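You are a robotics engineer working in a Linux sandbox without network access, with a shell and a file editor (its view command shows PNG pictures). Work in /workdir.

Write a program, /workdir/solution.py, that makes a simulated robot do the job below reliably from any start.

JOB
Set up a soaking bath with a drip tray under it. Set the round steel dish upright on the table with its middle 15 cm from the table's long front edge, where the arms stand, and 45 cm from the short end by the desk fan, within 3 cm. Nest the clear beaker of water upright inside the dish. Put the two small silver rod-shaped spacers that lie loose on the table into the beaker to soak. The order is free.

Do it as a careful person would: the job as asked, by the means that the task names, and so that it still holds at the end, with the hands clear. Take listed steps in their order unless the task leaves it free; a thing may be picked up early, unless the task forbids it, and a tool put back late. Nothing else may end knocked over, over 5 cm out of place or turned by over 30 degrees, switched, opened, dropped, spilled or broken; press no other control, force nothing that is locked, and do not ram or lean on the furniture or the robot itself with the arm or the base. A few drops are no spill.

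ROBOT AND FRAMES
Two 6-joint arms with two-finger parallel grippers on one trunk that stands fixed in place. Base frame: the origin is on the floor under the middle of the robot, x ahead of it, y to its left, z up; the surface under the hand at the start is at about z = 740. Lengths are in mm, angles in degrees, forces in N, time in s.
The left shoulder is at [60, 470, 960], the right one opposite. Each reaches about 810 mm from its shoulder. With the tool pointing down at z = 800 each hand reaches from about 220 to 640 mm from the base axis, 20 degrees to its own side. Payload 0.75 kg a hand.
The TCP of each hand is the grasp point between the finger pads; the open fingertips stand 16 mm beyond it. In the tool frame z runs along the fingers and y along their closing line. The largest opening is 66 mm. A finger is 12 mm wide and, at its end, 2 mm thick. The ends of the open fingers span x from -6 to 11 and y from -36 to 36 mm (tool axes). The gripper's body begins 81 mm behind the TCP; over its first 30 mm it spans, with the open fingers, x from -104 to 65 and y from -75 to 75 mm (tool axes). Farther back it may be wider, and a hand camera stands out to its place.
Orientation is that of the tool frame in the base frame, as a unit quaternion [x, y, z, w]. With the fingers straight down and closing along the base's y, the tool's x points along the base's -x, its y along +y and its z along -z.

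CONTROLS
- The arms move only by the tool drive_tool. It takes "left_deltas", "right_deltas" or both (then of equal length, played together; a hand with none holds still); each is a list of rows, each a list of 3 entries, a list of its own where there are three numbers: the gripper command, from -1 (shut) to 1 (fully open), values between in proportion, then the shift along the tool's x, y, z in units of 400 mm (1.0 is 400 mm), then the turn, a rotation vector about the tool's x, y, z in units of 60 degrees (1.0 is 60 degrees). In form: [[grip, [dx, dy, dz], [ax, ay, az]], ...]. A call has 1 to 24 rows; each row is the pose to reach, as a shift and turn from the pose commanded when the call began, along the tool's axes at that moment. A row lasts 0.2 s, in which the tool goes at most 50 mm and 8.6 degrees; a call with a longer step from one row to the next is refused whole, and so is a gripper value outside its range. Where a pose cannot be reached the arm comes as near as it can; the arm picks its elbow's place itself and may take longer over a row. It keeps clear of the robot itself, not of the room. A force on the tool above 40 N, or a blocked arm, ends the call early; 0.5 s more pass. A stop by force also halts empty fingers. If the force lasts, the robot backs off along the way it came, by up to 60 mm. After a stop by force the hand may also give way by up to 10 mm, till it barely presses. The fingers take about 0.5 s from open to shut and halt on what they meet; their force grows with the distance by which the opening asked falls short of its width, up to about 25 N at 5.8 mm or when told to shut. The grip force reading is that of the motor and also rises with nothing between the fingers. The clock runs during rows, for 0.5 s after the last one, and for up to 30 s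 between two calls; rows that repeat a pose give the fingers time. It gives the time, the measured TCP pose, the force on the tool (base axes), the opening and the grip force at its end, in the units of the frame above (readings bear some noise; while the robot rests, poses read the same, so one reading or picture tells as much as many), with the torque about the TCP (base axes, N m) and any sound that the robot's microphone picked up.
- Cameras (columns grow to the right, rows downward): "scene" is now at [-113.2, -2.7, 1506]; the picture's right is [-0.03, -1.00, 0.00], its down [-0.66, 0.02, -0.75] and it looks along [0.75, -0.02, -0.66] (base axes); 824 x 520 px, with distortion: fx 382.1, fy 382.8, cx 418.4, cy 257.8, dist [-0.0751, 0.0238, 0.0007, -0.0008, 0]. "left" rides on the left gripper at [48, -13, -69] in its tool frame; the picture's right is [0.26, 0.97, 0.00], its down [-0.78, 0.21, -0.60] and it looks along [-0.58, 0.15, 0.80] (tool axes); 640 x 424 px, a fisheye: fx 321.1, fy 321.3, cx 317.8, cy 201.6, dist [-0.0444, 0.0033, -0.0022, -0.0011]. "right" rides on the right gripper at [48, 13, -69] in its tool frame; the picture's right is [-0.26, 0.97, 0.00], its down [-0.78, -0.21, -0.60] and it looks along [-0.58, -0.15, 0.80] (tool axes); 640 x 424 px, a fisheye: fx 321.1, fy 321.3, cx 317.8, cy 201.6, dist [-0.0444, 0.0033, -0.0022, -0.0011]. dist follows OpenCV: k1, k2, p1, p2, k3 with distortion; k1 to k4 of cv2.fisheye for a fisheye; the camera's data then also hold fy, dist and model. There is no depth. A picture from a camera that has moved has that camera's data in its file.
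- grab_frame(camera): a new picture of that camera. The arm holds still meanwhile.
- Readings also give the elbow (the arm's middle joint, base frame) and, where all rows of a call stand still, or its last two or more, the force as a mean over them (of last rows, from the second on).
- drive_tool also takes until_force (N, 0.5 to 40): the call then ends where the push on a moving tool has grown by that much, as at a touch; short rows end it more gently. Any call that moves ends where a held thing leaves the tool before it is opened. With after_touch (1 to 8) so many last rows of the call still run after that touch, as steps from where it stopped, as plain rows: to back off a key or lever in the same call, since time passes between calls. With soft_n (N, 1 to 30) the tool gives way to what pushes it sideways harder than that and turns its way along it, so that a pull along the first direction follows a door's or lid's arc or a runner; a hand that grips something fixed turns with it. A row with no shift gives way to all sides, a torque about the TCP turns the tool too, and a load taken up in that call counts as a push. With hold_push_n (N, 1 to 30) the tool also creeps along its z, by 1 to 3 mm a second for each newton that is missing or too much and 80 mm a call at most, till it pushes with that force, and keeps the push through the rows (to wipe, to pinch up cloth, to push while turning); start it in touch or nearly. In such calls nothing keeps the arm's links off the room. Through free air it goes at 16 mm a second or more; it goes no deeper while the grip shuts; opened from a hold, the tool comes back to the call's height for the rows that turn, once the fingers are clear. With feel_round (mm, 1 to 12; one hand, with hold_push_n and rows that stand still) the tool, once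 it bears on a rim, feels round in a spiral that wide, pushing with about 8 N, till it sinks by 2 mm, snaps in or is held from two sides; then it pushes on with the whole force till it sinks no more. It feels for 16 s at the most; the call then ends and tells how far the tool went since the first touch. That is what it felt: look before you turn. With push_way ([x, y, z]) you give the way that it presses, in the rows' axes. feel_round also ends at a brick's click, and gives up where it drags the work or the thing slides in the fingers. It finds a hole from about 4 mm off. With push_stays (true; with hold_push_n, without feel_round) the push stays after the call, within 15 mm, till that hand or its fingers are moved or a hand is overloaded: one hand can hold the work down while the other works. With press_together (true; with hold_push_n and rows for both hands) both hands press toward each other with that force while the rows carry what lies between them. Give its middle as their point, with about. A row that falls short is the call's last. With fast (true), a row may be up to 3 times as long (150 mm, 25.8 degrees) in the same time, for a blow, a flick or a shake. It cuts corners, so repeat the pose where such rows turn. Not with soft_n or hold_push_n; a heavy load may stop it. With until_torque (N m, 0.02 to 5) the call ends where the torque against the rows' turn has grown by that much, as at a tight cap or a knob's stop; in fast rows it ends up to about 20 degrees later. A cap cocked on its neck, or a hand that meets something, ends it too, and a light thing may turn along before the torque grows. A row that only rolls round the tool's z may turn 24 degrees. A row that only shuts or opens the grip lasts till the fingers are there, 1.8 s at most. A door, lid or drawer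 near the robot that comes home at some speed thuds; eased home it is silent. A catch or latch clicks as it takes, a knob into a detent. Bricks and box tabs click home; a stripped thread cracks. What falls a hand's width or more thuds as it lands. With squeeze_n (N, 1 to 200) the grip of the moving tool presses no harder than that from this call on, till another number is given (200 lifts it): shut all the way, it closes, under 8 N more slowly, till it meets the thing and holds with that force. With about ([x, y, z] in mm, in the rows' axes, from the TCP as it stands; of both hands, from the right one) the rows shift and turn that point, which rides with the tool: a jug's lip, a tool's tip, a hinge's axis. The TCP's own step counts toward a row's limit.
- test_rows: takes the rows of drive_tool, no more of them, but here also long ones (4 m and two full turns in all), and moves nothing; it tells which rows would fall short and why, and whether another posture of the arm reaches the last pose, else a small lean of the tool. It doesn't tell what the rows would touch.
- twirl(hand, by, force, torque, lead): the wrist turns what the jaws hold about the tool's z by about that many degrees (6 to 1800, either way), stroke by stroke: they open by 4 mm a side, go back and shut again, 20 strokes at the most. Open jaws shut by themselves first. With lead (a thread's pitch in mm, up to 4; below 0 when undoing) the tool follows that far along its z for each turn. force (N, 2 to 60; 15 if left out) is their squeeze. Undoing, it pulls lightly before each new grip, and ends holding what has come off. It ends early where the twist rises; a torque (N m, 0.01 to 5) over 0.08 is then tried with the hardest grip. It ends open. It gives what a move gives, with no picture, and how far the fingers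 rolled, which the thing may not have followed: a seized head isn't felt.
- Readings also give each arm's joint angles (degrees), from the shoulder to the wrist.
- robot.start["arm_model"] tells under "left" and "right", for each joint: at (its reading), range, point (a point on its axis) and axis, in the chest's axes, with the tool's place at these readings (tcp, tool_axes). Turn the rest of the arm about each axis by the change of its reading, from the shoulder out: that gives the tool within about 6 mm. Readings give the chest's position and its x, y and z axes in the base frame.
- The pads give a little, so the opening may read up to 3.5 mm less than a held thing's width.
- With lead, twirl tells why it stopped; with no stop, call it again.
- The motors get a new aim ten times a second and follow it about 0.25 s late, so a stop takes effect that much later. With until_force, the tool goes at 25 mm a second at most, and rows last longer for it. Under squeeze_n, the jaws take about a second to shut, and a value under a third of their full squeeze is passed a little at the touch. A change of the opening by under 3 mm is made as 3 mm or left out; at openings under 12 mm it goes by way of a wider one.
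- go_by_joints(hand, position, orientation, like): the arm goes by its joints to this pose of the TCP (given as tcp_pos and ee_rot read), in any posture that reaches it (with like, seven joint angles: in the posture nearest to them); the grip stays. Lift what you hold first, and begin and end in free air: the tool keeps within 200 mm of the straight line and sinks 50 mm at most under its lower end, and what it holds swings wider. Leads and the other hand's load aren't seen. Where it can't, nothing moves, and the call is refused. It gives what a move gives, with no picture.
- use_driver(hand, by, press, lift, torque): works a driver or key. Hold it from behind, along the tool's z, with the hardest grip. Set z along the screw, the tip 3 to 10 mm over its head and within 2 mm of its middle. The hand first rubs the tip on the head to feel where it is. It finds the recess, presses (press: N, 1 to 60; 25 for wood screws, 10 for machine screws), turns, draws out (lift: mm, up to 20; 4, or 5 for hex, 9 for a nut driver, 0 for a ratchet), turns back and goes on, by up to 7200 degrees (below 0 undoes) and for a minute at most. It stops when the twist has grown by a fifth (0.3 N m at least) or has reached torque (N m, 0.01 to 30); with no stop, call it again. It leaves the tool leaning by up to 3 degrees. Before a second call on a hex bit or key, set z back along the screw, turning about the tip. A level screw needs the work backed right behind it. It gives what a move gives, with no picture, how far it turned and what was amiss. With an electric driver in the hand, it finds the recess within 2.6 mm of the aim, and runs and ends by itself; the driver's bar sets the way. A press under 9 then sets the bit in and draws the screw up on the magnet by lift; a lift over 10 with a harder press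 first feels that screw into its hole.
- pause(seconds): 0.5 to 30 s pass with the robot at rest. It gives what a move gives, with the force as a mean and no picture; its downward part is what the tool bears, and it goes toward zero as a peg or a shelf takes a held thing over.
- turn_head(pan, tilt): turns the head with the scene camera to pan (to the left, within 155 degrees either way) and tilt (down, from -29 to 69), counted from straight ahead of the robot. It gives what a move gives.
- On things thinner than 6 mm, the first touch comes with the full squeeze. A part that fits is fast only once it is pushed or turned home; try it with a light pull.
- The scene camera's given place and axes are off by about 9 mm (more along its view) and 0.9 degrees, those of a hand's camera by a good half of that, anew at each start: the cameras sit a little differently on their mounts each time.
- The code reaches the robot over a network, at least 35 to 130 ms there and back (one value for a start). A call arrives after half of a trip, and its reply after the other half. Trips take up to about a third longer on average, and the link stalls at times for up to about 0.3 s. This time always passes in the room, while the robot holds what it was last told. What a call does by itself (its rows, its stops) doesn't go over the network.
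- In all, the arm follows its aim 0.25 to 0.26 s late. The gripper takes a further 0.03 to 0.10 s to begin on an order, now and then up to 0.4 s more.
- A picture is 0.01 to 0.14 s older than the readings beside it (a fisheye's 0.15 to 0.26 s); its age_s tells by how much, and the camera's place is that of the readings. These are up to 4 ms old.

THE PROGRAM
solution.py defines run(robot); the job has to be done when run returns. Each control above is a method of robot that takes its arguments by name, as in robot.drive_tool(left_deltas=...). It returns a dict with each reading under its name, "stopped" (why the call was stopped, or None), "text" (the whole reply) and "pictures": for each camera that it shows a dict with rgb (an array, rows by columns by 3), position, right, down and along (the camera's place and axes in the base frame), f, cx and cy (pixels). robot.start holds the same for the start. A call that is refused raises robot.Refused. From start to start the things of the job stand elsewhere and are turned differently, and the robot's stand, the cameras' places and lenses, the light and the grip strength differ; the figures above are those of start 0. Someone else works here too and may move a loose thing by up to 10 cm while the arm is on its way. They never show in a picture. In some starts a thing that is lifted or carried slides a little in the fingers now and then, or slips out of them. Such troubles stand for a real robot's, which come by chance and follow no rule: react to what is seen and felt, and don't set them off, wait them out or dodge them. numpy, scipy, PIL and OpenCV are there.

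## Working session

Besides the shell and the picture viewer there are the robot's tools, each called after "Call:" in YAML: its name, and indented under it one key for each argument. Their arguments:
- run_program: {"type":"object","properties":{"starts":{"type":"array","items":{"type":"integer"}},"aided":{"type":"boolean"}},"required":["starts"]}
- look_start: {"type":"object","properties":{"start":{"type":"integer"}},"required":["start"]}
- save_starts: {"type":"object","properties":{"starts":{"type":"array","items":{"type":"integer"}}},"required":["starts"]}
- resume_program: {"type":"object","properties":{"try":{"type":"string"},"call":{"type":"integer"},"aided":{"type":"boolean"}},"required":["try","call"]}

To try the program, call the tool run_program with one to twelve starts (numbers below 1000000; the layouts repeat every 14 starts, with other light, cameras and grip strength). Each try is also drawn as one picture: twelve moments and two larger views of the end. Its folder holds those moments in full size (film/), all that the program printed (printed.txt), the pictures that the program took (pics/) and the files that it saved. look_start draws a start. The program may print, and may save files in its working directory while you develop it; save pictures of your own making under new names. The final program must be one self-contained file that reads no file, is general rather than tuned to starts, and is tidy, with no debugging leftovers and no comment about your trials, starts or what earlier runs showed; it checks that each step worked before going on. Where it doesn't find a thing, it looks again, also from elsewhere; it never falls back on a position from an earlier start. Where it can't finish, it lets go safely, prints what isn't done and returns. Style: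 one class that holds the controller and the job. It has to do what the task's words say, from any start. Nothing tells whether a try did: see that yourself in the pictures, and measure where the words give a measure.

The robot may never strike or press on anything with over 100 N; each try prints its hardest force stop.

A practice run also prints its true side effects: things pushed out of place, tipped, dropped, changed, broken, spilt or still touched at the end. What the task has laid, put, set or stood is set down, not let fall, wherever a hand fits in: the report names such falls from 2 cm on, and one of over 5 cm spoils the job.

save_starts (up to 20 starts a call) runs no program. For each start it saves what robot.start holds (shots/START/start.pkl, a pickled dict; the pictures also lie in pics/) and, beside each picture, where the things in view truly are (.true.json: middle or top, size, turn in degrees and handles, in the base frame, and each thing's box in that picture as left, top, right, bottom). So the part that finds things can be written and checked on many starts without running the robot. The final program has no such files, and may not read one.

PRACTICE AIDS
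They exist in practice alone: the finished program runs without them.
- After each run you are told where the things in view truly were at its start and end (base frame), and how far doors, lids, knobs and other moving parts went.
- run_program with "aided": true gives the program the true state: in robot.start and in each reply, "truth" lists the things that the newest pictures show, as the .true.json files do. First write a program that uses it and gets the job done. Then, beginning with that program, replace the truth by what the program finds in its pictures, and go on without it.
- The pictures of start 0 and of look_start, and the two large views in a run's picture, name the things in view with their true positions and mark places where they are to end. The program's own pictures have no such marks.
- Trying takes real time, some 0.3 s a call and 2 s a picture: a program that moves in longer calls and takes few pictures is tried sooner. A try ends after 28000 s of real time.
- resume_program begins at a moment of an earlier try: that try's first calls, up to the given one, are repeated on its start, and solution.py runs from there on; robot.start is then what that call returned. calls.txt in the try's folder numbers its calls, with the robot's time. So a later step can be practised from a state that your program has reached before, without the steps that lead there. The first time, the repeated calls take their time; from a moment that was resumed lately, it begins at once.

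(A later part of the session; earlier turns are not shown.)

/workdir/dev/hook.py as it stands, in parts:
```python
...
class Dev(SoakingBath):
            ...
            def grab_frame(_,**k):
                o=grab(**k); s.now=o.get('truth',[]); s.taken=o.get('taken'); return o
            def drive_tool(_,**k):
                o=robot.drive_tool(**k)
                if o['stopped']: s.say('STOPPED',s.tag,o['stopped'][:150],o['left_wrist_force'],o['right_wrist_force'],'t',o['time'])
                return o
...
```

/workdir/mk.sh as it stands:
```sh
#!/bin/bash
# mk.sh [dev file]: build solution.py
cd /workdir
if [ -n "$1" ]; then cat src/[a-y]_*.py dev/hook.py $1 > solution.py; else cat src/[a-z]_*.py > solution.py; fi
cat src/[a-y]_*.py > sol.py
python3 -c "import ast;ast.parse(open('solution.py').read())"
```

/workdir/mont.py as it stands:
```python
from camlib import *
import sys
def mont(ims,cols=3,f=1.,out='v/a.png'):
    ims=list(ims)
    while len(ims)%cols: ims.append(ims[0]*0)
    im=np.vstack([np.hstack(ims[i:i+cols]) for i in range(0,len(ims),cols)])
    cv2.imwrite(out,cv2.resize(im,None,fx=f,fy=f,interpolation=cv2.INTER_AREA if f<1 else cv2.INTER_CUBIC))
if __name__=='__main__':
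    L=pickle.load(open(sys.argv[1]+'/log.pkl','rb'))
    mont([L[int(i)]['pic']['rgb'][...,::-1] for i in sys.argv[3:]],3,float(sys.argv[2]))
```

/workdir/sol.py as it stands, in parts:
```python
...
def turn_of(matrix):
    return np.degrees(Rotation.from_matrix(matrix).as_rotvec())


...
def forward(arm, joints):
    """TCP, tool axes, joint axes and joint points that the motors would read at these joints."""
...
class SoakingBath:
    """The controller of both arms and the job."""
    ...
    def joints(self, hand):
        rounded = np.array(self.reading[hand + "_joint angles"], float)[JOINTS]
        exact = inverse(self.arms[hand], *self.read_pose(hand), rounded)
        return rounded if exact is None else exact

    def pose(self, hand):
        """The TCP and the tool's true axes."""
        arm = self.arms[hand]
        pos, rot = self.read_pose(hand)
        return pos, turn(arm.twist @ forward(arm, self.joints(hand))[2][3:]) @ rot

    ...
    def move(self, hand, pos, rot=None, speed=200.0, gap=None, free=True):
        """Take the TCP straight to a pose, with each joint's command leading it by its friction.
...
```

View /workdir/v/a.png

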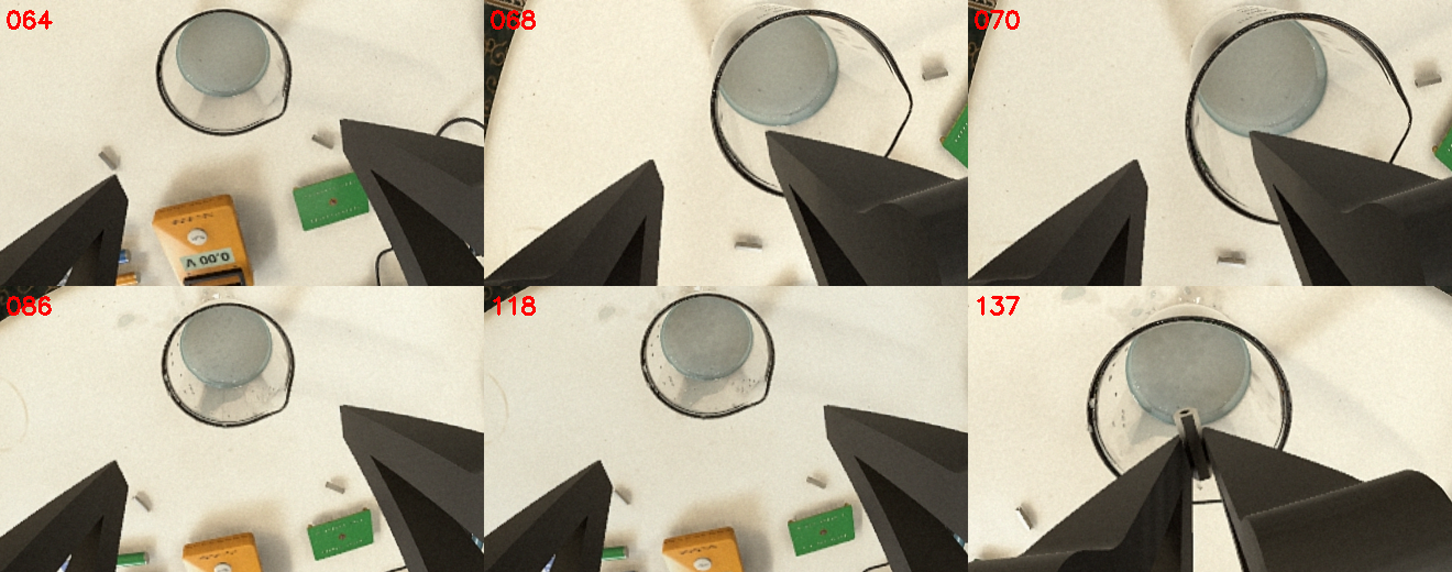

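```bash
cd /workdir && cat > dev/probe.py <<'EOF'
def run(robot):
    s = robot.start
    print({k: s[k] for k in s if k.startswith("right_") or k in ("time", "stopped")})
    print(s.get("text", "")[:300])
    r = robot.grab_frame(camera="right")
    print([t for t in r.get("truth", []) if "beaker" in t["name"]])
    r = robot.grab_frame(camera="scene")
EOF
cp dev/probe.py solution.py
```

```text
(no output)
```

Call:
resume_program:
  try: "026_start149"
  call: 67
  aided: true

```text
start 149: the program ran to its end; ended at 101 s after 2 calls; force stops 0; side effects: beaker is still touched; something was spilt; picture: runs/027_start149/film.png
truly, at the start (base frame, mm): steel parts dish middle [400.0, 150.0, 761.0], turned -90.0 degrees; table front strip top [385.0, -170.0, 740.0], turned -90.0 degrees; lab beaker middle [404.0, -186.0, 787.0], turned -138.0 degrees; 20 mm steel spacer middle [469.0, -310.0, 743.0], turned -160.0 degrees; 20 mm steel spacer middle [499.0, -123.0, 743.0], turned -128.0 degrees; cell tester button middle [556.0, -250.0, 763.0], slid to -0.0 (shut 0.0, open 2.0); green rechargeable cell middle [533.0, -355.0, 747.0], turned -95.0 degrees; orange cell tester middle [585.0, -250.0, 754.0], turned -90.0 degrees; kitchen scale tare button middle [525.0, 245.0, 759.0], slid to -0.0 (shut 0.0, open 2.0); blue rechargeable cell middle [575.0, -358.0, 747.0], turned -91.0 degrees; soldering iron middle [631.0, 50.0, 778.0], turned -90.0 degrees; sponge middle [580.0, 155.0, 756.0]; blue memory card middle [540.0, -440.0, 741.0], turned -98.0 degrees; orange rechargeable cell middle [609.0, -361.0, 747.0], turned -87.0 degrees; green practice board middle [560.0, -120.0, 744.0], turned -84.0 degrees; soldering iron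 cord middle [592.0, -13.0, 748.0]
truly, at the end (base frame, mm): steel parts dish middle [400.0, 150.0, 761.0], turned -90.0 degrees; table front strip top [385.0, -170.0, 740.0], turned -90.0 degrees; lab beaker middle [343.0, -190.0, 787.0], turned -141.0 degrees; 20 mm steel spacer middle [499.0, -123.0, 743.0], turned -128.0 degrees; cell tester button middle [556.0, -250.0, 763.0], slid to -0.0 (shut 0.0, open 2.0); green rechargeable cell middle [533.0, -355.0, 747.0], turned -95.0 degrees; green practice board middle [560.0, -120.0, 744.0], turned -84.0 degrees; orange cell tester middle [585.0, -250.0, 754.0], turned -90.0 degrees; blue rechargeable cell middle [575.0, -358.0, 747.0], turned -91.0 degrees; blue memory card middle [540.0, -440.0, 741.0], turned -98.0 degrees; soldering iron cord middle [592.0, -13.0, 748.0]; black memory card middle [600.0, -440.0, 741.0], turned -84.0 degrees; purple rechargeable cell middle [651.0, -364.0, 747.0], turned -83.0 degrees; kitchen scale tare button middle [525.0, 245.0, 759.0], slid to -0.0 (shut 0.0, open 2.0); soldering iron middle [631.0, 50.0, 778.0], turned -90.0 degrees; soldering iron rest middle [618.0, 50.0, 761.0], turned -90.0 degrees
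truly, parts that move: cell tester button slides from 0 (shut) to 2 (open) mm: -0 at the start, -0 to -0 on the way, -0 at the end; kitchen scale tare button slides from 0 (shut) to 2 (open) mm: -0 at the start, -0 to -0 on the way, -0 at the end; desk fan vanes turns from 0 (shut) to 180 (open) degrees: 0 at the start, 0 to 0 on the way, 0 at the end; desk fan speed dial turns from 0 (shut) to 120 (open) degrees: 0 at the start, 0 to 0 on the way, 0 at the end; soldering heat dial turns from 0 (shut) to 200 (open) degrees: 0 at the start, 0 to 0 on the way, 0 at the end; soldering station switch slides from 0 (shut) to 14 (open) mm: 0 at the start, 0 to 0 on the way, 0 at the end; card writer button slides from 0 (shut) to 2 (open) mm: -0 at the start, -0 to -0 on the way, -0 at the end
{'stopped': None, 'time': 100.8, 'right_tcp_pos': [319.7, -221.5, 828.6], 'right_ee_rot': [0.385, 0.923, 0.0, -0.018], 'right_wrist_force': [-0.1, 0.0, 12.1], 'right_ft_torque': [0.1, -0.05, 0.05], 'right_finger_gap': 3.9, 'right_finger_force': 26.1, 'right_joint angles': [42.7, 16.3, 0.0, 116.2, 2.5, 48.3, 86.3], 'right_elbow': [164.0, -373.9, 1231.2]}
time: 100.8
left_tcp_pos: [250.1, 330.4, 999.9]
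left_ee_rot: [-0.026, 0.999, -0.042, -0.016]
left_wrist_force: [-2.4, 0.7, 1.2]
left_ft_torque: [0.07, -0.04, 0.04]
left_finger_gap: 66.0
left_finger_force: 0.1
left_joint angles: [32.1, -23.0, 0.0, 124.7, 5.1, 77.3, 34.0]
left_elbow: [7.1, 502.9, 1259
[{'name': 'lab beaker', 'centre': [343.0, -190.0, 787.0], 'size': [75.0, 71.0, 95.0], 'yaw': -141.0, 'tilt': 0, 'foot_top_z': [740.0, 835.0]}]
```

```bash
cd /workdir && sed -i '/s.get("text"/d' dev/probe.py && cp dev/probe.py solution.py
```

```text
(no output)
```

Call:
resume_program:
  try: "026_start149"
  call: 63
  aided: true

```text
start 149: the program ran to its end; ended at 96 s after 2 calls; force stops 0; side effects: beaker is still touched; something was spilt; picture: runs/028_start149/film.png
truly, at the start (base frame, mm): steel parts dish middle [400.0, 150.0, 761.0], turned -90.0 degrees; table front strip top [385.0, -170.0, 740.0], turned -90.0 degrees; lab beaker middle [404.0, -186.0, 787.0], turned -138.0 degrees; 20 mm steel spacer middle [469.0, -310.0, 743.0], turned -160.0 degrees; 20 mm steel spacer middle [499.0, -123.0, 743.0], turned -128.0 degrees; cell tester button middle [556.0, -250.0, 763.0], slid to -0.0 (shut 0.0, open 2.0); green rechargeable cell middle [533.0, -355.0, 747.0], turned -95.0 degrees; orange cell tester middle [585.0, -250.0, 754.0], turned -90.0 degrees; kitchen scale tare button middle [525.0, 245.0, 759.0], slid to -0.0 (shut 0.0, open 2.0); blue rechargeable cell middle [575.0, -358.0, 747.0], turned -91.0 degrees; soldering iron middle [631.0, 50.0, 778.0], turned -90.0 degrees; sponge middle [580.0, 155.0, 756.0]; blue memory card middle [540.0, -440.0, 741.0], turned -98.0 degrees; orange rechargeable cell middle [609.0, -361.0, 747.0], turned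 -87.0 degrees; green practice board middle [560.0, -120.0, 744.0], turned -84.0 degrees; soldering iron cord middle [592.0, -13.0, 748.0]
truly, at the end (base frame, mm): steel parts dish middle [400.0, 150.0, 761.0], turned -90.0 degrees; table front strip top [385.0, -170.0, 740.0], turned -90.0 degrees; lab beaker middle [339.0, -193.0, 798.0], turned -140.0 degrees; 20 mm steel spacer middle [499.0, -123.0, 743.0], turned -128.0 degrees; cell tester button middle [556.0, -250.0, 763.0], slid to -0.0 (shut 0.0, open 2.0); green rechargeable cell middle [533.0, -355.0, 747.0], turned -95.0 degrees; green practice board middle [560.0, -120.0, 744.0], turned -84.0 degrees; orange cell tester middle [585.0, -250.0, 754.0], turned -90.0 degrees; blue rechargeable cell middle [575.0, -358.0, 747.0], turned -91.0 degrees; blue memory card middle [540.0, -440.0, 741.0], turned -98.0 degrees; soldering iron cord middle [592.0, -13.0, 748.0]; black memory card middle [600.0, -440.0, 741.0], turned -84.0 degrees; kitchen scale tare button middle [525.0, 245.0, 759.0], slid to -0.0 (shut 0.0, open 2.0); soldering iron middle [631.0, 50.0, 778.0], turned -90.0 degrees; soldering iron rest middle [618.0, 50.0, 761.0], turned -90.0 degrees; kitchen scale middle [611.0, 300.0, 749.0], turned -90.0 degrees
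truly, parts that move: cell tester button slides from 0 (shut) to 2 (open) mm: -0 at the start, -0 to -0 on the way, -0 at the end; kitchen scale tare button slides from 0 (shut) to 2 (open) mm: -0 at the start, -0 to -0 on the way, -0 at the end; desk fan vanes turns from 0 (shut) to 180 (open) degrees: 0 at the start, 0 to 0 on the way, 0 at the end; desk fan speed dial turns from 0 (shut) to 120 (open) degrees: 0 at the start, 0 to 0 on the way, 0 at the end; soldering heat dial turns from 0 (shut) to 200 (open) degrees: 0 at the start, 0 to 0 on the way, 0 at the end; soldering station switch slides from 0 (shut) to 14 (open) mm: 0 at the start, 0 to 0 on the way, 0 at the end; card writer button slides from 0 (shut) to 2 (open) mm: -0 at the start, -0 to -0 on the way, -0 at the end
{'stopped': None, 'time': 95.7, 'right_tcp_pos': [317.0, -224.3, 839.8], 'right_ee_rot': [0.385, 0.922, -0.008, -0.022], 'right_wrist_force': [15.3, 12.2, -3.7], 'right_ft_torque': [0.17, 0.02, -0.08], 'right_finger_gap': 4.6, 'right_finger_force': 26.7, 'right_joint angles': [42.6, 14.8, 0.0, 115.8, 2.5, 51.2, 86.3], 'right_elbow': [159.0, -378.9, 1235.2]}
[{'name': 'lab beaker', 'centre': [339.0, -193.0, 798.0], 'size': [75.0, 71.0, 95.0], 'yaw': -140.0, 'tilt': 2, 'foot_top_z': [749.0, 847.0]}]
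```

Call:
resume_program:
  try: "026_start149"
  call: 61
  aided: true

```text
start 149: the program ran to its end; ended at 92 s after 2 calls; force stops 0; side effects: beaker is still touched; picture: runs/029_start149/film.png
truly, at the start (base frame, mm): steel parts dish middle [400.0, 150.0, 761.0], turned -90.0 degrees; table front strip top [385.0, -170.0, 740.0], turned -90.0 degrees; lab beaker middle [404.0, -186.0, 787.0], turned -138.0 degrees; 20 mm steel spacer middle [469.0, -310.0, 743.0], turned -160.0 degrees; 20 mm steel spacer middle [499.0, -123.0, 743.0], turned -128.0 degrees; cell tester button middle [556.0, -250.0, 763.0], slid to -0.0 (shut 0.0, open 2.0); green rechargeable cell middle [533.0, -355.0, 747.0], turned -95.0 degrees; orange cell tester middle [585.0, -250.0, 754.0], turned -90.0 degrees; kitchen scale tare button middle [525.0, 245.0, 759.0], slid to -0.0 (shut 0.0, open 2.0); blue rechargeable cell middle [575.0, -358.0, 747.0], turned -91.0 degrees; soldering iron middle [631.0, 50.0, 778.0], turned -90.0 degrees; sponge middle [580.0, 155.0, 756.0]; blue memory card middle [540.0, -440.0, 741.0], turned -98.0 degrees; orange rechargeable cell middle [609.0, -361.0, 747.0], turned -87.0 degrees; green practice board middle [560.0, -120.0, 744.0], turned -84.0 degrees; soldering iron cord middle [592.0, -13.0, 748.0]
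truly, at the end (base frame, mm): steel parts dish middle [400.0, 150.0, 761.0], turned -90.0 degrees; table front strip top [385.0, -170.0, 740.0], turned -90.0 degrees; lab beaker middle [405.0, -186.0, 788.0], turned -139.0 degrees; 20 mm steel spacer middle [469.0, -310.0, 743.0], turned -160.0 degrees; 20 mm steel spacer middle [499.0, -123.0, 743.0], turned -128.0 degrees; green practice board middle [560.0, -120.0, 744.0], turned -84.0 degrees; orange cell tester middle [585.0, -250.0, 754.0], turned -90.0 degrees; green rechargeable cell middle [533.0, -355.0, 747.0], turned -95.0 degrees; blue rechargeable cell middle [575.0, -358.0, 747.0], turned -91.0 degrees; blue memory card middle [540.0, -440.0, 741.0], turned -98.0 degrees; soldering iron cord middle [592.0, -13.0, 748.0]; black memory card middle [600.0, -440.0, 741.0], turned -84.0 degrees; soldering iron middle [631.0, 50.0, 778.0], turned -90.0 degrees; soldering iron rest middle [618.0, 50.0, 761.0], turned -90.0 degrees; kitchen scale tare button middle [525.0, 245.0, 759.0], slid to -0.0 (shut 0.0, open 2.0); card writer button middle [742.0, -310.0, 771.0], slid to -0.0 (shut 0.0, open 2.0)
truly, parts that move: cell tester button slides from 0 (shut) to 2 (open) mm: -0 at the start, -0 to -0 on the way, -0 at the end; kitchen scale tare button slides from 0 (shut) to 2 (open) mm: -0 at the start, -0 to -0 on the way, -0 at the end; desk fan vanes turns from 0 (shut) to 180 (open) degrees: 0 at the start, 0 to 0 on the way, 0 at the end; desk fan speed dial turns from 0 (shut) to 120 (open) degrees: 0 at the start, 0 to 0 on the way, 0 at the end; soldering heat dial turns from 0 (shut) to 200 (open) degrees: 0 at the start, 0 to 0 on the way, 0 at the end; soldering station switch slides from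 0 (shut) to 14 (open) mm: 0 at the start, 0 to 0 on the way, 0 at the end; card writer button slides from 0 (shut) to 2 (open) mm: -0 at the start, -0 to -0 on the way, -0 at the end
{'stopped': None, 'time': 92.0, 'right_tcp_pos': [381.9, -216.9, 815.4], 'right_ee_rot': [0.384, 0.923, -0.006, -0.024], 'right_wrist_force': [5.6, 4.1, 6.1], 'right_mean force': [4.85, 3.71, 6.22], 'right_ft_torque': [-0.23, 0.27, 0.03], 'right_finger_gap': 4.1, 'right_finger_force': 26.2, 'right_joint angles': [37.2, 25.7, 0.0, 103.5, 2.6, 52.8, 80.6], 'right_elbow': [207.1, -359.1, 1204.0]}
[{'name': 'lab beaker', 'centre': [405.0, -186.0, 788.0], 'size': [75.0, 71.0, 95.0], 'yaw': -139.0, 'tilt': 0, 'foot_top_z': [740.0, 835.0]}]
```

Call:
resume_program:
  try: "026_start149"
  call: 62
  aided: true

```text
start 149: the program ran to its end; ended at 94 s after 2 calls; force stops 0; side effects: beaker is still touched; picture: runs/030_start149/film.png
truly, at the start (base frame, mm): steel parts dish middle [400.0, 150.0, 761.0], turned -90.0 degrees; table front strip top [385.0, -170.0, 740.0], turned -90.0 degrees; lab beaker middle [404.0, -186.0, 787.0], turned -138.0 degrees; 20 mm steel spacer middle [469.0, -310.0, 743.0], turned -160.0 degrees; 20 mm steel spacer middle [499.0, -123.0, 743.0], turned -128.0 degrees; cell tester button middle [556.0, -250.0, 763.0], slid to -0.0 (shut 0.0, open 2.0); green rechargeable cell middle [533.0, -355.0, 747.0], turned -95.0 degrees; orange cell tester middle [585.0, -250.0, 754.0], turned -90.0 degrees; kitchen scale tare button middle [525.0, 245.0, 759.0], slid to -0.0 (shut 0.0, open 2.0); blue rechargeable cell middle [575.0, -358.0, 747.0], turned -91.0 degrees; soldering iron middle [631.0, 50.0, 778.0], turned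 -90.0 degrees; sponge middle [580.0, 155.0, 756.0]; blue memory card middle [540.0, -440.0, 741.0], turned -98.0 degrees; orange rechargeable cell middle [609.0, -361.0, 747.0], turned -87.0 degrees; green practice board middle [560.0, -120.0, 744.0], turned -84.0 degrees; soldering iron cord middle [592.0, -13.0, 748.0]
truly, at the end (base frame, mm): steel parts dish middle [400.0, 150.0, 761.0], turned -90.0 degrees; table front strip top [385.0, -170.0, 740.0], turned -90.0 degrees; lab beaker middle [408.0, -185.0, 810.0], turned -139.0 degrees; green practice board middle [560.0, -120.0, 744.0], turned -84.0 degrees; orange cell tester middle [585.0, -250.0, 754.0], turned -90.0 degrees; green rechargeable cell middle [533.0, -355.0, 747.0], turned -95.0 degrees; blue rechargeable cell middle [575.0, -358.0, 747.0], turned -91.0 degrees; orange rechargeable cell middle [609.0, -361.0, 747.0], turned -87.0 degrees; blue memory card middle [540.0, -440.0, 741.0], turned -98.0 degrees; soldering iron cord middle [592.0, -13.0, 748.0]; black memory card middle [600.0, -440.0, 741.0], turned -84.0 degrees; soldering iron middle [631.0, 50.0, 778.0], turned -90.0 degrees; soldering iron rest middle [618.0, 50.0, 761.0], turned -90.0 degrees; kitchen scale tare button middle [525.0, 245.0, 759.0], slid to -0.0 (shut 0.0, open 2.0); card writer button middle [742.0, -310.0, 771.0], slid to -0.0 (shut 0.0, open 2.0); soldering heat dial middle [754.0, -97.0, 814.0], turned to 0.0 degrees (shut 0.0, open 200.0)
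truly, parts that move: cell tester button slides from 0 (shut) to 2 (open) mm: -0 at the start, -0 to -0 on the way, -0 at the end; kitchen scale tare button slides from 0 (shut) to 2 (open) mm: -0 at the start, -0 to -0 on the way, -0 at the end; card writer button slides from 0 (shut) to 2 (open) mm: -0 at the start, -0 to -0 on the way, -0 at the end; soldering heat dial turns from 0 (shut) to 200 (open) degrees: 0 at the start, 0 to 0 on the way, 0 at the end; cell charger lid turns from 0 (shut) to 110 (open) degrees: -0 at the start, -0 to -0 on the way, -0 at the end
{'stopped': None, 'time': 93.4, 'right_tcp_pos': [385.2, -215.4, 836.8], 'right_ee_rot': [0.38, 0.924, -0.011, -0.025], 'right_wrist_force': [1.6, 1.4, -11.2], 'right_ft_torque': [0.13, -0.06, -0.08], 'right_finger_gap': 4.1, 'right_finger_force': 26.1, 'right_joint angles': [37.2, 24.1, 0.0, 101.2, 2.2, 57.3, 80.6], 'right_elbow': [201.0, -362.9, 1209.2]}
[{'name': 'lab beaker', 'centre': [408.0, -185.0, 810.0], 'size': [75.0, 71.0, 95.0], 'yaw': -139.0, 'tilt': 1, 'foot_top_z': [762.0, 858.0]}]
```

```bash
cd /workdir && cat > dev/probe2.py <<'EOF'
import numpy as np
from scipy.spatial.transform import Rotation
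def run(robot):
    s = robot.start
    rot = Rotation.from_quat(s["right_ee_rot"]).as_matrix()
    step = rot.T @ np.array([-11.0, -1.0, 0.0]) / 400
    for k in range(7):
        r = robot.drive_tool(right_deltas=[[-1, (step * f).tolist(), [0, 0, 0]] for f in (0.25, 0.75, 1)], squeeze_n=200)
        b = [t for t in robot.grab_frame(camera="right")["truth"] if "beaker" in t["name"]][0]
        print(r["time"], r["right_tcp_pos"], r["right_finger_gap"], r["stopped"], b["centre"], b["tilt"], r["text"][-60:].replace("\n", " ") if "sound" in r["text"] else "")
EOF
cp dev/probe2.py solution.py
```

```text
(no output)
```

Call:
resume_program:
  try: "026_start149"
  call: 62
  aided: true

```text
start 149: the program ran to its end; ended at 103 s after 14 calls; force stops 0; side effects: beaker is still touched; picture: runs/031_start149/film.png
truly, at the start (base frame, mm): steel parts dish middle [400.0, 150.0, 761.0], turned -90.0 degrees; table front strip top [385.0, -170.0, 740.0], turned -90.0 degrees; lab beaker middle [404.0, -186.0, 787.0], turned -138.0 degrees; 20 mm steel spacer middle [469.0, -310.0, 743.0], turned -160.0 degrees; 20 mm steel spacer middle [499.0, -123.0, 743.0], turned -128.0 degrees; cell tester button middle [556.0, -250.0, 763.0], slid to -0.0 (shut 0.0, open 2.0); green rechargeable cell middle [533.0, -355.0, 747.0], turned -95.0 degrees; orange cell tester middle [585.0, -250.0, 754.0], turned -90.0 degrees; kitchen scale tare button middle [525.0, 245.0, 759.0], slid to -0.0 (shut 0.0, open 2.0); blue rechargeable cell middle [575.0, -358.0, 747.0], turned -91.0 degrees; soldering iron middle [631.0, 50.0, 778.0], turned -90.0 degrees; sponge middle [580.0, 155.0, 756.0]; blue memory card middle [540.0, -440.0, 741.0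], turned -98.0 degrees; orange rechargeable cell middle [609.0, -361.0, 747.0], turned -87.0 degrees; green practice board middle [560.0, -120.0, 744.0], turned -84.0 degrees; soldering iron cord middle [592.0, -13.0, 748.0]
truly, at the end (base frame, mm): steel parts dish middle [400.0, 150.0, 761.0], turned -90.0 degrees; table front strip top [385.0, -170.0, 740.0], turned -90.0 degrees; lab beaker middle [335.0, -190.0, 814.0], turned -139.0 degrees; 20 mm steel spacer middle [499.0, -123.0, 743.0], turned -128.0 degrees; cell tester button middle [556.0, -250.0, 763.0], slid to -0.0 (shut 0.0, open 2.0); green practice board middle [560.0, -120.0, 744.0], turned -84.0 degrees; orange cell tester middle [585.0, -250.0, 754.0], turned -90.0 degrees; blue memory card middle [540.0, -440.0, 741.0], turned -98.0 degrees; soldering iron cord middle [592.0, -13.0, 748.0]; kitchen scale tare button middle [525.0, 245.0, 759.0], slid to -0.0 (shut 0.0, open 2.0); purple rechargeable cell middle [651.0, -364.0, 747.0], turned -83.0 degrees; soldering iron middle [631.0, 50.0, 778.0], turned -90.0 degrees; soldering iron rest middle [618.0, 50.0, 761.0], turned -90.0 degrees; kitchen scale middle [611.0, 300.0, 749.0], turned -90.0 degrees; sponge middle [580.0, 155.0, 756.0]; card writer button middle [742.0, -310.0, 771.0], slid to -0.0 (shut 0.0, open 2.0)
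truly, parts that move: cell tester button slides from 0 (shut) to 2 (open) mm: -0 at the start, -0 to -0 on the way, -0 at the end; kitchen scale tare button slides from 0 (shut) to 2 (open) mm: -0 at the start, -0 to -0 on the way, -0 at the end; card writer button slides from 0 (shut) to 2 (open) mm: -0 at the start, -0 to -0 on the way, -0 at the end; soldering heat dial turns from 0 (shut) to 200 (open) degrees: 0 at the start, 0 to 0 on the way, 0 at the end; cell charger lid turns from 0 (shut) to 110 (open) degrees: -0 at the start, -0 to -0 on the way, -0 at the end
94.7 [379.8, -215.6, 840.3] 4.1 None [402.0, -185.0, 813.0] 0 
96.0 [368.3, -216.0, 840.1] 4.1 None [391.0, -185.0, 813.0] 0 
97.4 [358.3, -217.1, 841.8] 4.1 None [381.0, -187.0, 814.0] 0 
98.7 [346.8, -218.0, 841.2] 4.1 None [369.0, -187.0, 814.0] 0 
100.1 [335.7, -219.3, 841.5] 4.1 None [358.0, -188.0, 814.0] 0 
101.5 [324.6, -221.0, 841.9] 4.1 None [347.0, -190.0, 815.0] 0 
102.8 [312.7, -221.4, 841.6] 4.1 None [335.0, -190.0, 814.0] 0
```

```bash
cd /workdir && cat > dev/probe3.py <<'EOF'
SPEEDS = [90] * 6
def run(robot):
    job = SoakingBath(robot)
    arm = job.arms["right"]; arm.grip = -1.0
    j = job.joints("right")
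    arm.command = forward(arm, j + np.array([0, -1.3, -0.35, 0, 0.0, 0]))[:2]
    pos, rot = job.pose("right")
    for k, speed in enumerate(SPEEDS):
        try:
            job.move("right", pos + np.array([-66.0, -8.0, 1.0]) * (1 - k % 2), rot, speed=speed)
        except RuntimeError as e:
            print(e)
        r = job.reading
        b = [t for t in robot.grab_frame(camera="right")["truth"] if "beaker" in t["name"]][0]
        print(speed, r["time"], r["right_tcp_pos"], r["right_finger_gap"], b["centre"], b["tilt"], round(r["right_tcp_pos"][2] - b["centre"][2], 1))
EOF
cat sol.py dev/probe3.py > solution.py
```

```text
(no output)
```

Call:
resume_program:
  try: "026_start149"
  call: 62
  aided: true

```text
start 149: the program ran to its end; ended at 106 s after 12 calls; force stops 0; side effects: beaker is still touched; picture: runs/032_start149/film.png
truly, at the start (base frame, mm): steel parts dish middle [400.0, 150.0, 761.0], turned -90.0 degrees; table front strip top [385.0, -170.0, 740.0], turned -90.0 degrees; lab beaker middle [404.0, -186.0, 787.0], turned -138.0 degrees; 20 mm steel spacer middle [469.0, -310.0, 743.0], turned -160.0 degrees; 20 mm steel spacer middle [499.0, -123.0, 743.0], turned -128.0 degrees; cell tester button middle [556.0, -250.0, 763.0], slid to -0.0 (shut 0.0, open 2.0); green rechargeable cell middle [533.0, -355.0, 747.0], turned -95.0 degrees; orange cell tester middle [585.0, -250.0, 754.0], turned -90.0 degrees; kitchen scale tare button middle [525.0, 245.0, 759.0], slid to -0.0 (shut 0.0, open 2.0); blue rechargeable cell middle [575.0, -358.0, 747.0], turned -91.0 degrees; soldering iron middle [631.0, 50.0, 778.0], turned -90.0 degrees; sponge middle [580.0, 155.0, 756.0]; blue memory card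 middle [540.0, -440.0, 741.0], turned -98.0 degrees; orange rechargeable cell middle [609.0, -361.0, 747.0], turned -87.0 degrees; green practice board middle [560.0, -120.0, 744.0], turned -84.0 degrees; soldering iron cord middle [592.0, -13.0, 748.0]
truly, at the end (base frame, mm): steel parts dish middle [400.0, 150.0, 761.0], turned -90.0 degrees; table front strip top [385.0, -170.0, 740.0], turned -90.0 degrees; lab beaker middle [408.0, -188.0, 808.0], turned -143.0 degrees; green practice board middle [560.0, -120.0, 744.0], turned -84.0 degrees; orange cell tester middle [585.0, -250.0, 754.0], turned -90.0 degrees; green rechargeable cell middle [533.0, -355.0, 747.0], turned -95.0 degrees; blue rechargeable cell middle [575.0, -358.0, 747.0], turned -91.0 degrees; orange rechargeable cell middle [609.0, -361.0, 747.0], turned -87.0 degrees; blue memory card middle [540.0, -440.0, 741.0], turned -98.0 degrees; soldering iron cord middle [592.0, -13.0, 748.0]; black memory card middle [600.0, -440.0, 741.0], turned -84.0 degrees; soldering iron middle [631.0, 50.0, 778.0], turned -90.0 degrees; soldering iron rest middle [618.0, 50.0, 761.0], turned -90.0 degrees; kitchen scale tare button middle [525.0, 245.0, 759.0], slid to -0.0 (shut 0.0, open 2.0); card writer button middle [742.0, -310.0, 771.0], slid to -0.0 (shut 0.0, open 2.0); soldering heat dial middle [754.0, -97.0, 814.0], turned to 0.0 degrees (shut 0.0, open 200.0)
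truly, parts that move: cell tester button slides from 0 (shut) to 2 (open) mm: -0 at the start, -0 to -0 on the way, -0 at the end; kitchen scale tare button slides from 0 (shut) to 2 (open) mm: -0 at the start, -0 to -0 on the way, -0 at the end; card writer button slides from 0 (shut) to 2 (open) mm: -0 at the start, -0 to -0 on the way, -0 at the end; soldering heat dial turns from 0 (shut) to 200 (open) degrees: 0 at the start, 0 to 0 on the way, 0 at the end; cell charger lid turns from 0 (shut) to 110 (open) degrees: -0 at the start, -0 to -0 on the way, -0 at the end
90 95.5 [321.3, -223.1, 839.6] 4.1 [344.0, -192.0, 812.0] 0 27.6
90 97.6 [385.1, -214.8, 839.2] 3.7 [408.0, -185.0, 810.0] 1 29.2
90 99.8 [320.7, -222.0, 838.3] 3.7 [343.0, -192.0, 809.0] 2 29.3
90 102.0 [386.4, -214.3, 838.8] 3.7 [409.0, -184.0, 809.0] 1 29.8
90 104.1 [319.4, -225.3, 837.6] 3.7 [342.0, -195.0, 808.0] 2 29.6
90 106.3 [385.0, -217.1, 838.1] 3.7 [408.0, -188.0, 808.0] 2 30.1
```

```bash
cd /workdir && sed -i 's/^SPEEDS.*/import time\nSPEEDS = [90] * 14/; s/^    pos, rot = job.pose("right")/    pos, rot = job.pose("right"); time.sleep(0.2)/; s/\[-66.0, -8.0, 1.0\]/[-69.0, -9.0, 1.0]/; s/print(speed, r\["time"\], r\["right_tcp_pos"\], /print(r["time"], /; s/b\["centre"\], b\["tilt"\]/b["tilt"]/' dev/probe3.py && cat sol.py dev/probe3.py > solution.py
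```

```text
(no output)
```

Call:
resume_program:
  try: "026_start149"
  call: 62
  aided: true

```text
start 149: the program ran to its end; ended at 126 s after 28 calls; force stops 0; side effects: beaker is still touched; picture: runs/033_start149/film.png
truly, at the start (base frame, mm): steel parts dish middle [400.0, 150.0, 761.0], turned -90.0 degrees; table front strip top [385.0, -170.0, 740.0], turned -90.0 degrees; lab beaker middle [404.0, -186.0, 787.0], turned -138.0 degrees; 20 mm steel spacer middle [469.0, -310.0, 743.0], turned -160.0 degrees; 20 mm steel spacer middle [499.0, -123.0, 743.0], turned -128.0 degrees; cell tester button middle [556.0, -250.0, 763.0], slid to -0.0 (shut 0.0, open 2.0); green rechargeable cell middle [533.0, -355.0, 747.0], turned -95.0 degrees; orange cell tester middle [585.0, -250.0, 754.0], turned -90.0 degrees; kitchen scale tare button middle [525.0, 245.0, 759.0], slid to -0.0 (shut 0.0, open 2.0); blue rechargeable cell middle [575.0, -358.0, 747.0], turned -91.0 degrees; soldering iron middle [631.0, 50.0, 778.0], turned -90.0 degrees; sponge middle [580.0, 155.0, 756.0]; blue memory card middle [540.0, -440.0, 741.0], turned -98.0 degrees; orange rechargeable cell middle [609.0, -361.0, 747.0], turned -87.0 degrees; green practice board middle [560.0, -120.0, 744.0], turned -84.0 degrees; soldering iron cord middle [592.0, -13.0, 748.0]
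truly, at the end (base frame, mm): steel parts dish middle [400.0, 150.0, 761.0], turned -90.0 degrees; table front strip top [385.0, -170.0, 740.0], turned -90.0 degrees; lab beaker middle [406.0, -186.0, 806.0], turned -144.0 degrees; green practice board middle [560.0, -120.0, 744.0], turned -84.0 degrees; orange cell tester middle [585.0, -250.0, 754.0], turned -90.0 degrees; green rechargeable cell middle [533.0, -355.0, 747.0], turned -95.0 degrees; blue rechargeable cell middle [575.0, -358.0, 747.0], turned -91.0 degrees; orange rechargeable cell middle [609.0, -361.0, 747.0], turned -87.0 degrees; blue memory card middle [540.0, -440.0, 741.0], turned -98.0 degrees; soldering iron cord middle [592.0, -13.0, 748.0]; black memory card middle [600.0, -440.0, 741.0], turned -84.0 degrees; soldering iron middle [631.0, 50.0, 778.0], turned -90.0 degrees; soldering iron rest middle [618.0, 50.0, 761.0], turned -90.0 degrees; kitchen scale tare button middle [525.0, 245.0, 759.0], slid to -0.0 (shut 0.0, open 2.0); card writer button middle [742.0, -310.0, 771.0], slid to -0.0 (shut 0.0, open 2.0); soldering heat dial middle [754.0, -97.0, 814.0], turned to 0.0 degrees (shut 0.0, open 200.0)
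truly, parts that move: cell tester button slides from 0 (shut) to 2 (open) mm: -0 at the start, -0 to -0 on the way, -0 at the end; kitchen scale tare button slides from 0 (shut) to 2 (open) mm: -0 at the start, -0 to -0 on the way, -0 at the end; card writer button slides from 0 (shut) to 2 (open) mm: -0 at the start, -0 to -0 on the way, -0 at the end; soldering heat dial turns from 0 (shut) to 200 (open) degrees: 0 at the start, 0 to 0 on the way, 0 at the end; cell charger lid turns from 0 (shut) to 110 (open) degrees: -0 at the start, -0 to -0 on the way, -0 at the end
95.9 4.1 0 28.0
98.0 3.9 1 29.4
100.2 3.7 2 30.2
102.4 3.7 1 29.3
104.8 3.7 2 29.4
106.9 3.7 2 30.3
109.3 3.7 2 29.4
111.7 3.7 2 29.8
114.0 3.7 2 29.5
116.4 3.7 2 30.4
118.6 3.7 2 30.4
120.9 3.7 2 30.1
123.3 3.7 2 30.1
125.7 3.7 2 30.8
```

```bash
cd /workdir && cat > dev/probe4.py <<'EOF'
class Stop(BaseException): pass
def run(robot):
    job = SoakingBath(robot)
    drive = job.drive
    def spy(hand, aims):
        ok = drive(hand, aims)
        if job.held and job.held.name == "beaker":
            r = job.reading
            if len(aims) > 5:
                print("rows", [np.round(p, 1).tolist() for p, _ in aims], [round(float(np.linalg.norm(turn_of(q @ aims[0][1].T))), 1) for _, q in aims])
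            b = [t for t in r["truth"] if "beaker" in t["name"]]
            print(r["time"], r["right_tcp_pos"], r["right_finger_gap"], b and (b[0]["centre"], b[0]["tilt"]))
        return ok
    job.drive = spy
    def stop():
        robot.grab_frame(camera="right")
        raise Stop
    job.let_go = stop
    try:
        job.run()
    except Stop:
        pass
EOF
cat sol.py dev/probe4.py > solution.py
```

```text
(no output)
```

Call:
run_program:
  starts: [149]
  aided: true

```text
start 149: the program ran to its end; ended at 101 s after 67 calls; force stops 0; side effects: beaker is still touched; picture: runs/034_start149/film.png
truly, at the start (base frame, mm): steel parts dish middle [400.0, 150.0, 761.0], turned -90.0 degrees; table front strip top [385.0, -170.0, 740.0], turned -90.0 degrees; lab beaker middle [404.0, -186.0, 787.0], turned -138.0 degrees; 20 mm steel spacer middle [469.0, -310.0, 743.0], turned -160.0 degrees; 20 mm steel spacer middle [499.0, -123.0, 743.0], turned -128.0 degrees; cell tester button middle [556.0, -250.0, 763.0], slid to -0.0 (shut 0.0, open 2.0); green rechargeable cell middle [533.0, -355.0, 747.0], turned -95.0 degrees; orange cell tester middle [585.0, -250.0, 754.0], turned -90.0 degrees; kitchen scale tare button middle [525.0, 245.0, 759.0], slid to -0.0 (shut 0.0, open 2.0); blue rechargeable cell middle [575.0, -358.0, 747.0], turned -91.0 degrees; soldering iron middle [631.0, 50.0, 778.0], turned -90.0 degrees; sponge middle [580.0, 155.0, 756.0]; blue memory card middle [540.0, -440.0, 741.0], turned -98.0 degrees; orange rechargeable cell middle [609.0, -361.0, 747.0], turned -87.0 degrees; green practice board middle [560.0, -120.0, 744.0], turned -84.0 degrees; soldering iron cord middle [592.0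, -13.0, 748.0]
truly, at the end (base frame, mm): steel parts dish middle [400.0, 150.0, 761.0], turned -90.0 degrees; table front strip top [385.0, -170.0, 740.0], turned -90.0 degrees; lab beaker middle [341.0, -193.0, 787.0], turned -141.0 degrees; 20 mm steel spacer middle [499.0, -123.0, 743.0], turned -128.0 degrees; cell tester button middle [556.0, -250.0, 763.0], slid to -0.0 (shut 0.0, open 2.0); green rechargeable cell middle [533.0, -355.0, 747.0], turned -95.0 degrees; green practice board middle [560.0, -120.0, 744.0], turned -84.0 degrees; orange cell tester middle [585.0, -250.0, 754.0], turned -90.0 degrees; blue rechargeable cell middle [575.0, -358.0, 747.0], turned -91.0 degrees; blue memory card middle [540.0, -440.0, 741.0], turned -98.0 degrees; soldering iron cord middle [592.0, -13.0, 748.0]; black memory card middle [600.0, -440.0, 741.0], turned -84.0 degrees; kitchen scale tare button middle [525.0, 245.0, 759.0], slid to -0.0 (shut 0.0, open 2.0); purple rechargeable cell middle [651.0, -364.0, 747.0], turned -83.0 degrees; soldering iron middle [631.0, 50.0, 778.0], turned -90.0 degrees; soldering iron rest middle [618.0, 50.0, 761.0], turned -90.0 degrees
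truly, parts that move: cell tester button slides from 0 (shut) to 2 (open) mm: -0 at the start, -0 to -0 on the way, -0 at the end; kitchen scale tare button slides from 0 (shut) to 2 (open) mm: -0 at the start, -0 to -0 on the way, -0 at the end; desk fan vanes turns from 0 (shut) to 180 (open) degrees: 0 at the start, 0 to 0 on the way, 0 at the end; desk fan speed dial turns from 0 (shut) to 120 (open) degrees: 0 at the start, 0 to 0 on the way, 0 at the end; soldering heat dial turns from 0 (shut) to 200 (open) degrees: 0 at the start, 0 to 0 on the way, 0 at the end; soldering station switch slides from 0 (shut) to 14 (open) mm: 0 at the start, 0 to 0 on the way, 0 at the end; card writer button slides from 0 (shut) to 2 (open) mm: -0 at the start, -0 to -0 on the way, -0 at the end
93.2 [382.2, -216.9, 816.1] 4.1 ([405.0, -186.0, 788.0], 0)
94.7 [384.7, -215.9, 836.6] 4.1 ([407.0, -186.0, 807.0], 1)
rows [[377.2, -214.8, 846.7], [364.4, -216.6, 846.9], [351.5, -218.5, 847.2], [338.6, -220.3, 847.4], [325.7, -222.2, 847.7], [317.2, -223.4, 847.9], [317.2, -223.4, 847.9]] [0.0, 0.1, 0.2, 0.3, 0.3, 0.4, 0.4]
96.7 [318.3, -225.9, 839.3] 3.9 ([341.0, -196.0, 792.0], 2)
98.2 [317.5, -225.0, 835.2] 3.9 ([341.0, -194.0, 788.0], 1)
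99.6 [318.4, -224.7, 834.4] 3.9 ([341.0, -193.0, 787.0], 0)
100.6 [318.3, -224.7, 834.3] 3.9 ([341.0, -193.0, 787.0], 0)
```

```bash
cd /workdir && cat dev/hook.py | head -70; grep -n -m12 -i "carry\|touch" runs/020_start112/log.txt | cut -c1-220
```

```text
import pickle, time as _time, traceback
np.set_printoptions(precision=1,suppress=True,linewidth=200)
class Dev(SoakingBath):
    def __init__(s,robot):
        s.log=[]; s.f=open('log.txt','w'); s.truth={}; s.tag=''
        grab=robot.grab_frame
        class R:
            def __getattr__(_,k): return getattr(robot,k)
            def grab_frame(_,**k):
                o=grab(**k); s.now=o.get('truth',[]); s.taken=o.get('taken'); return o
            def drive_tool(_,**k):
                o=robot.drive_tool(**k)
                if o['stopped']: s.say('STOPPED',s.tag,o['stopped'][:150],o['left_wrist_force'],o['right_wrist_force'],'t',o['time'])
                return o
        super().__init__(R())
    def say(s,*a): print('%.1f'%s.reading['time'],*a,file=s.f,flush=True)
    def things(s,k): return [x for x in s.now if k in x['name']]
    def peek(s,*k):
        s.robot.grab_frame(camera='scene'); s.say('   TRUE',[(x['name'].split()[-1],x['centre'],x['yaw'],x['tilt']) for n in k for x in s.things(n)])
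    def move(s,hand,pos,rot=None,*a,**k):
        try: super().move(hand,pos,rot,*a,**k)
        finally:
            p,R=s.pose(hand); s.say(hand[0],'move',np.array(pos,float),'err',p-pos,'' if rot is None else turn_of(R@rot.T),'gap',s.gap(hand),'F',s.reading[hand+'_wrist_force'],s.reading['stopped'] or '')
    def set_gap(s,h,g):
        t=s.reading['time']
        try: super().set_gap(h,g)
        finally: s.say('   set_gap',h,g,'->',s.gap(h),'dt %.1f'%(s.reading['time']-t),s.pose(h)[0],s.reading[h+'_wrist_force'])
    def look(s,c):
        v=super().look(c); d=dict(vars(v)); d['rgb']=v.rgb.astype(np.uint8); d.pop('grey'); d['clear']=np.packbits(v.clear>.5)
        d.update(cam=c,tag=s.tag,truth=[x for x in s.now if any(k in x['name'] for k in('dish','beaker','spacer','strip'))],time=s.reading['time']); s.log.append(d); s.say('look',c,len(s.log)-1,s.tag); return v
    def save(s): pickle.dump(s.log,open('log.pkl','wb'))
73:85.9 >> carry beaker
180:182.6 >> carry dish
223:228.7 >> carry beaker
```

```bash
cd /workdir && sed -n '223,262p' runs/020_start112/log.txt | cut -c1-150 | grep -v look | head -24; python3 - <<'EOF'
import re,glob,collections
out=collections.defaultdict(list)
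for f in sorted(glob.glob('runs/0*/log.txt')):
    if int(f[5:8])<8: continue
    L=open(f).read().split('\n'); what=None; g=None
    for l in L:
        m=re.search(r'>> carry (\w+)',l)
        if m: what=m.group(1); g=None; hi=0; t0=None
        if what and g is not None:
            m=re.search(r'move \[([^\]]*)\]',l)
            if m: hi=max(hi,float(m.group(1).split()[2])-g[2])
        m=re.search(r'set_gap (\w+) ([\d.]+) -> ([\d.]+) dt \S+ \[([^\]]*)\]',l)
        if m and what:
            p=[float(x) for x in m.group(4).split()]
            if float(m.group(2))==0: g=p
            elif g is not None:
                high=what=='beaker' and hi>45
                out[what+('_nest' if high else '')].append((round(p[2]-g[2]-14*high),f[5:-8])); what=None
for k,v in out.items(): print(k,len(v),[a for a,b in sorted(v)],sorted(v)[-5:])
EOF
```

```text
228.7 >> carry beaker
231.9 r move [ 366.6 -398.   890. ] err [-0.2 -0.1  0.2] [ 0.1 -0.   0.5] gap 32.9 F [12.7, 3.6, -1.9] 
233.0 r move [ 366.6 -398.   871.4] err [-0.3  1.   0.3] [ 0.2 -0.1  0.2] gap 32.9 F [2.3, -0.3, 6.0] 
233.0 >> confirm beaker
233.0    = (array([ 390.6, -368.9,  835.8]), array([ 392.2, -369.2,  832.4]), '0.62 0.55', 63.0) []
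234.5 r move [ 371.6 -396.3  856.4] err [-1.9  0.2 -0.6] [ 0.   0.5 -0.1] gap 32.9 F [-10.6, -2.5, 2.7] 
234.5 >> confirm beaker
234.5    = (array([ 391.5, -369.1,  837. ]), array([ 394. , -369.7,  832.4]), '0.60 0.54', 63.0) []
236.6 r move [ 371.6 -396.3  816.4] err [1.1 1.1 0.6] [ 0.2 -0.1  0.1] gap 32.9 F [0.3, 1.2, 6.2] 
236.6 >> grip
237.9    set_gap right 0.0 -> 2.8 dt 1.3 [ 372.3 -395.5  816.5] [-0.4, 0.1, 5.0]
237.9    gap 65.7 2.8
239.3 r move [ 372.7 -395.2  833. ] err [-1.8  0.4 -3.1] [ 0.1  0.4 -0.1] gap 2.8 F [-0.5, -1.5, -12.1] 
243.3 r move [ 405.3 -194.2  833. ] err [ 0.4 -1.1 -1.9] [-0.2  0.3 -0.2] gap 2.5 F [-11.8, -10.5, -0.6] 
245.1 r move [ 405.3 -194.2  881. ] err [-0.5 -1.2 -6.1] [-0.8  0.4 -0.1] gap 2.5 F [0.0, 0.0, -10.7] 
246.2 r move [ 405.3 -194.2  881. ] err [-0.6 -0.  -2.1] [-0.4  0.3 -0.1] gap 2.5 F [11.7, 8.9, -5.9] 
249.0 r move [424.8 -73.6 881. ] err [ 0.2 -0.4 -2.8] [-0.2  0.3 -0.3] gap 2.5 F [-16.1, -19.1, -3.3] 
249.0 >> confirm dish
249.0    = (array([446.5, -45.1, 782.6]), array([446.8, -45.1, 781.7]), '0.36 0.31', None) []
251.0 r move [424.8 -73.6 835. ] err [0.1 2.  2.1] [ 0.1 -0.2 -0.2] gap 2.5 F [3.0, 2.0, 4.4] 
252.3 r move [424.8 -73.6 831. ] err [0.9 0.8 1.3] [-0.1 -0.  -0.2] gap 2.5 F [1.7, 3.3, 4.3] 
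253.5 r move [424.8 -73.6 827. ] err [1.3 1.5 3.6] [-0.  -0.1 -0.2] gap 2.5 F [1.5, 3.4, 6.5] 
254.9 r move [424.8 -73.6 823. ] err [2.8 2.1 7.2] [ 0.3 -0.6 -0.2] gap 2.5 F [8.6, 10.9, 11.4] 
255.8 >> let_go
dish 31 [-3, -3, -2, -2, -2, -1, -1, -1, -1, -1, -1, -1, -1, -1, -1, -1, 0, 0, 0, 0, 0, 0, 1, 1, 1, 2, 3, 3, 3, 4, 5] [(3, '013_start12'), (3, '013_start13'), (3, '014_start101'), (4, '020_start113'), (5, '014_start107')]
beaker_nest 32 [-3, -3, -2, -2, -1, -1, -1, -1, -1, 0, 0, 0, 0, 0, 0, 0, 0, 0, 0, 0, 2, 2, 2, 2, 2, 3, 3, 3, 4, 7, 8, 12] [(3, '020_start117'), (4, '013_start19'), (7, '014_start105'), (8, '020_start118'), (12, '020_start117')]
beaker 23 [-2, -1, -1, -1, -1, 0, 0, 0, 0, 0, 0, 0, 0, 0, 0, 0, 0, 0, 0, 0, 0, 0, 1] [(0, '020_start119'), (0, '020_start120'), (0, '020_start121'), (0, '020_start123'), (1, '014_start105')]
```

```bash
cd /workdir && ./mk.sh && python3 - <<'EOF'
from dv import *
import json
ims=[]; G=[]
for k in ['036','038','041','043','045','048']:
    im=cv2.imread(f'runs/026_start150/pics/{k}_right.png'); g=im.mean(2); G.append(g/np.percentile(g,90))
    cv2.putText(im,k,(5,25),0,.7,(0,0,255),2); ims.append(im)
b=np.max(G,0)
ims=ims[:4]+[cv2.cvtColor(np.clip(np.max(G[:4],0)*230,0,255).astype(np.uint8),cv2.COLOR_GRAY2BGR),cv2.cvtColor(np.clip(b*230,0,255).astype(np.uint8),cv2.COLOR_GRAY2BGR)]
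mont(ims,3,.7)
EOF
```

```text
(no output)
```

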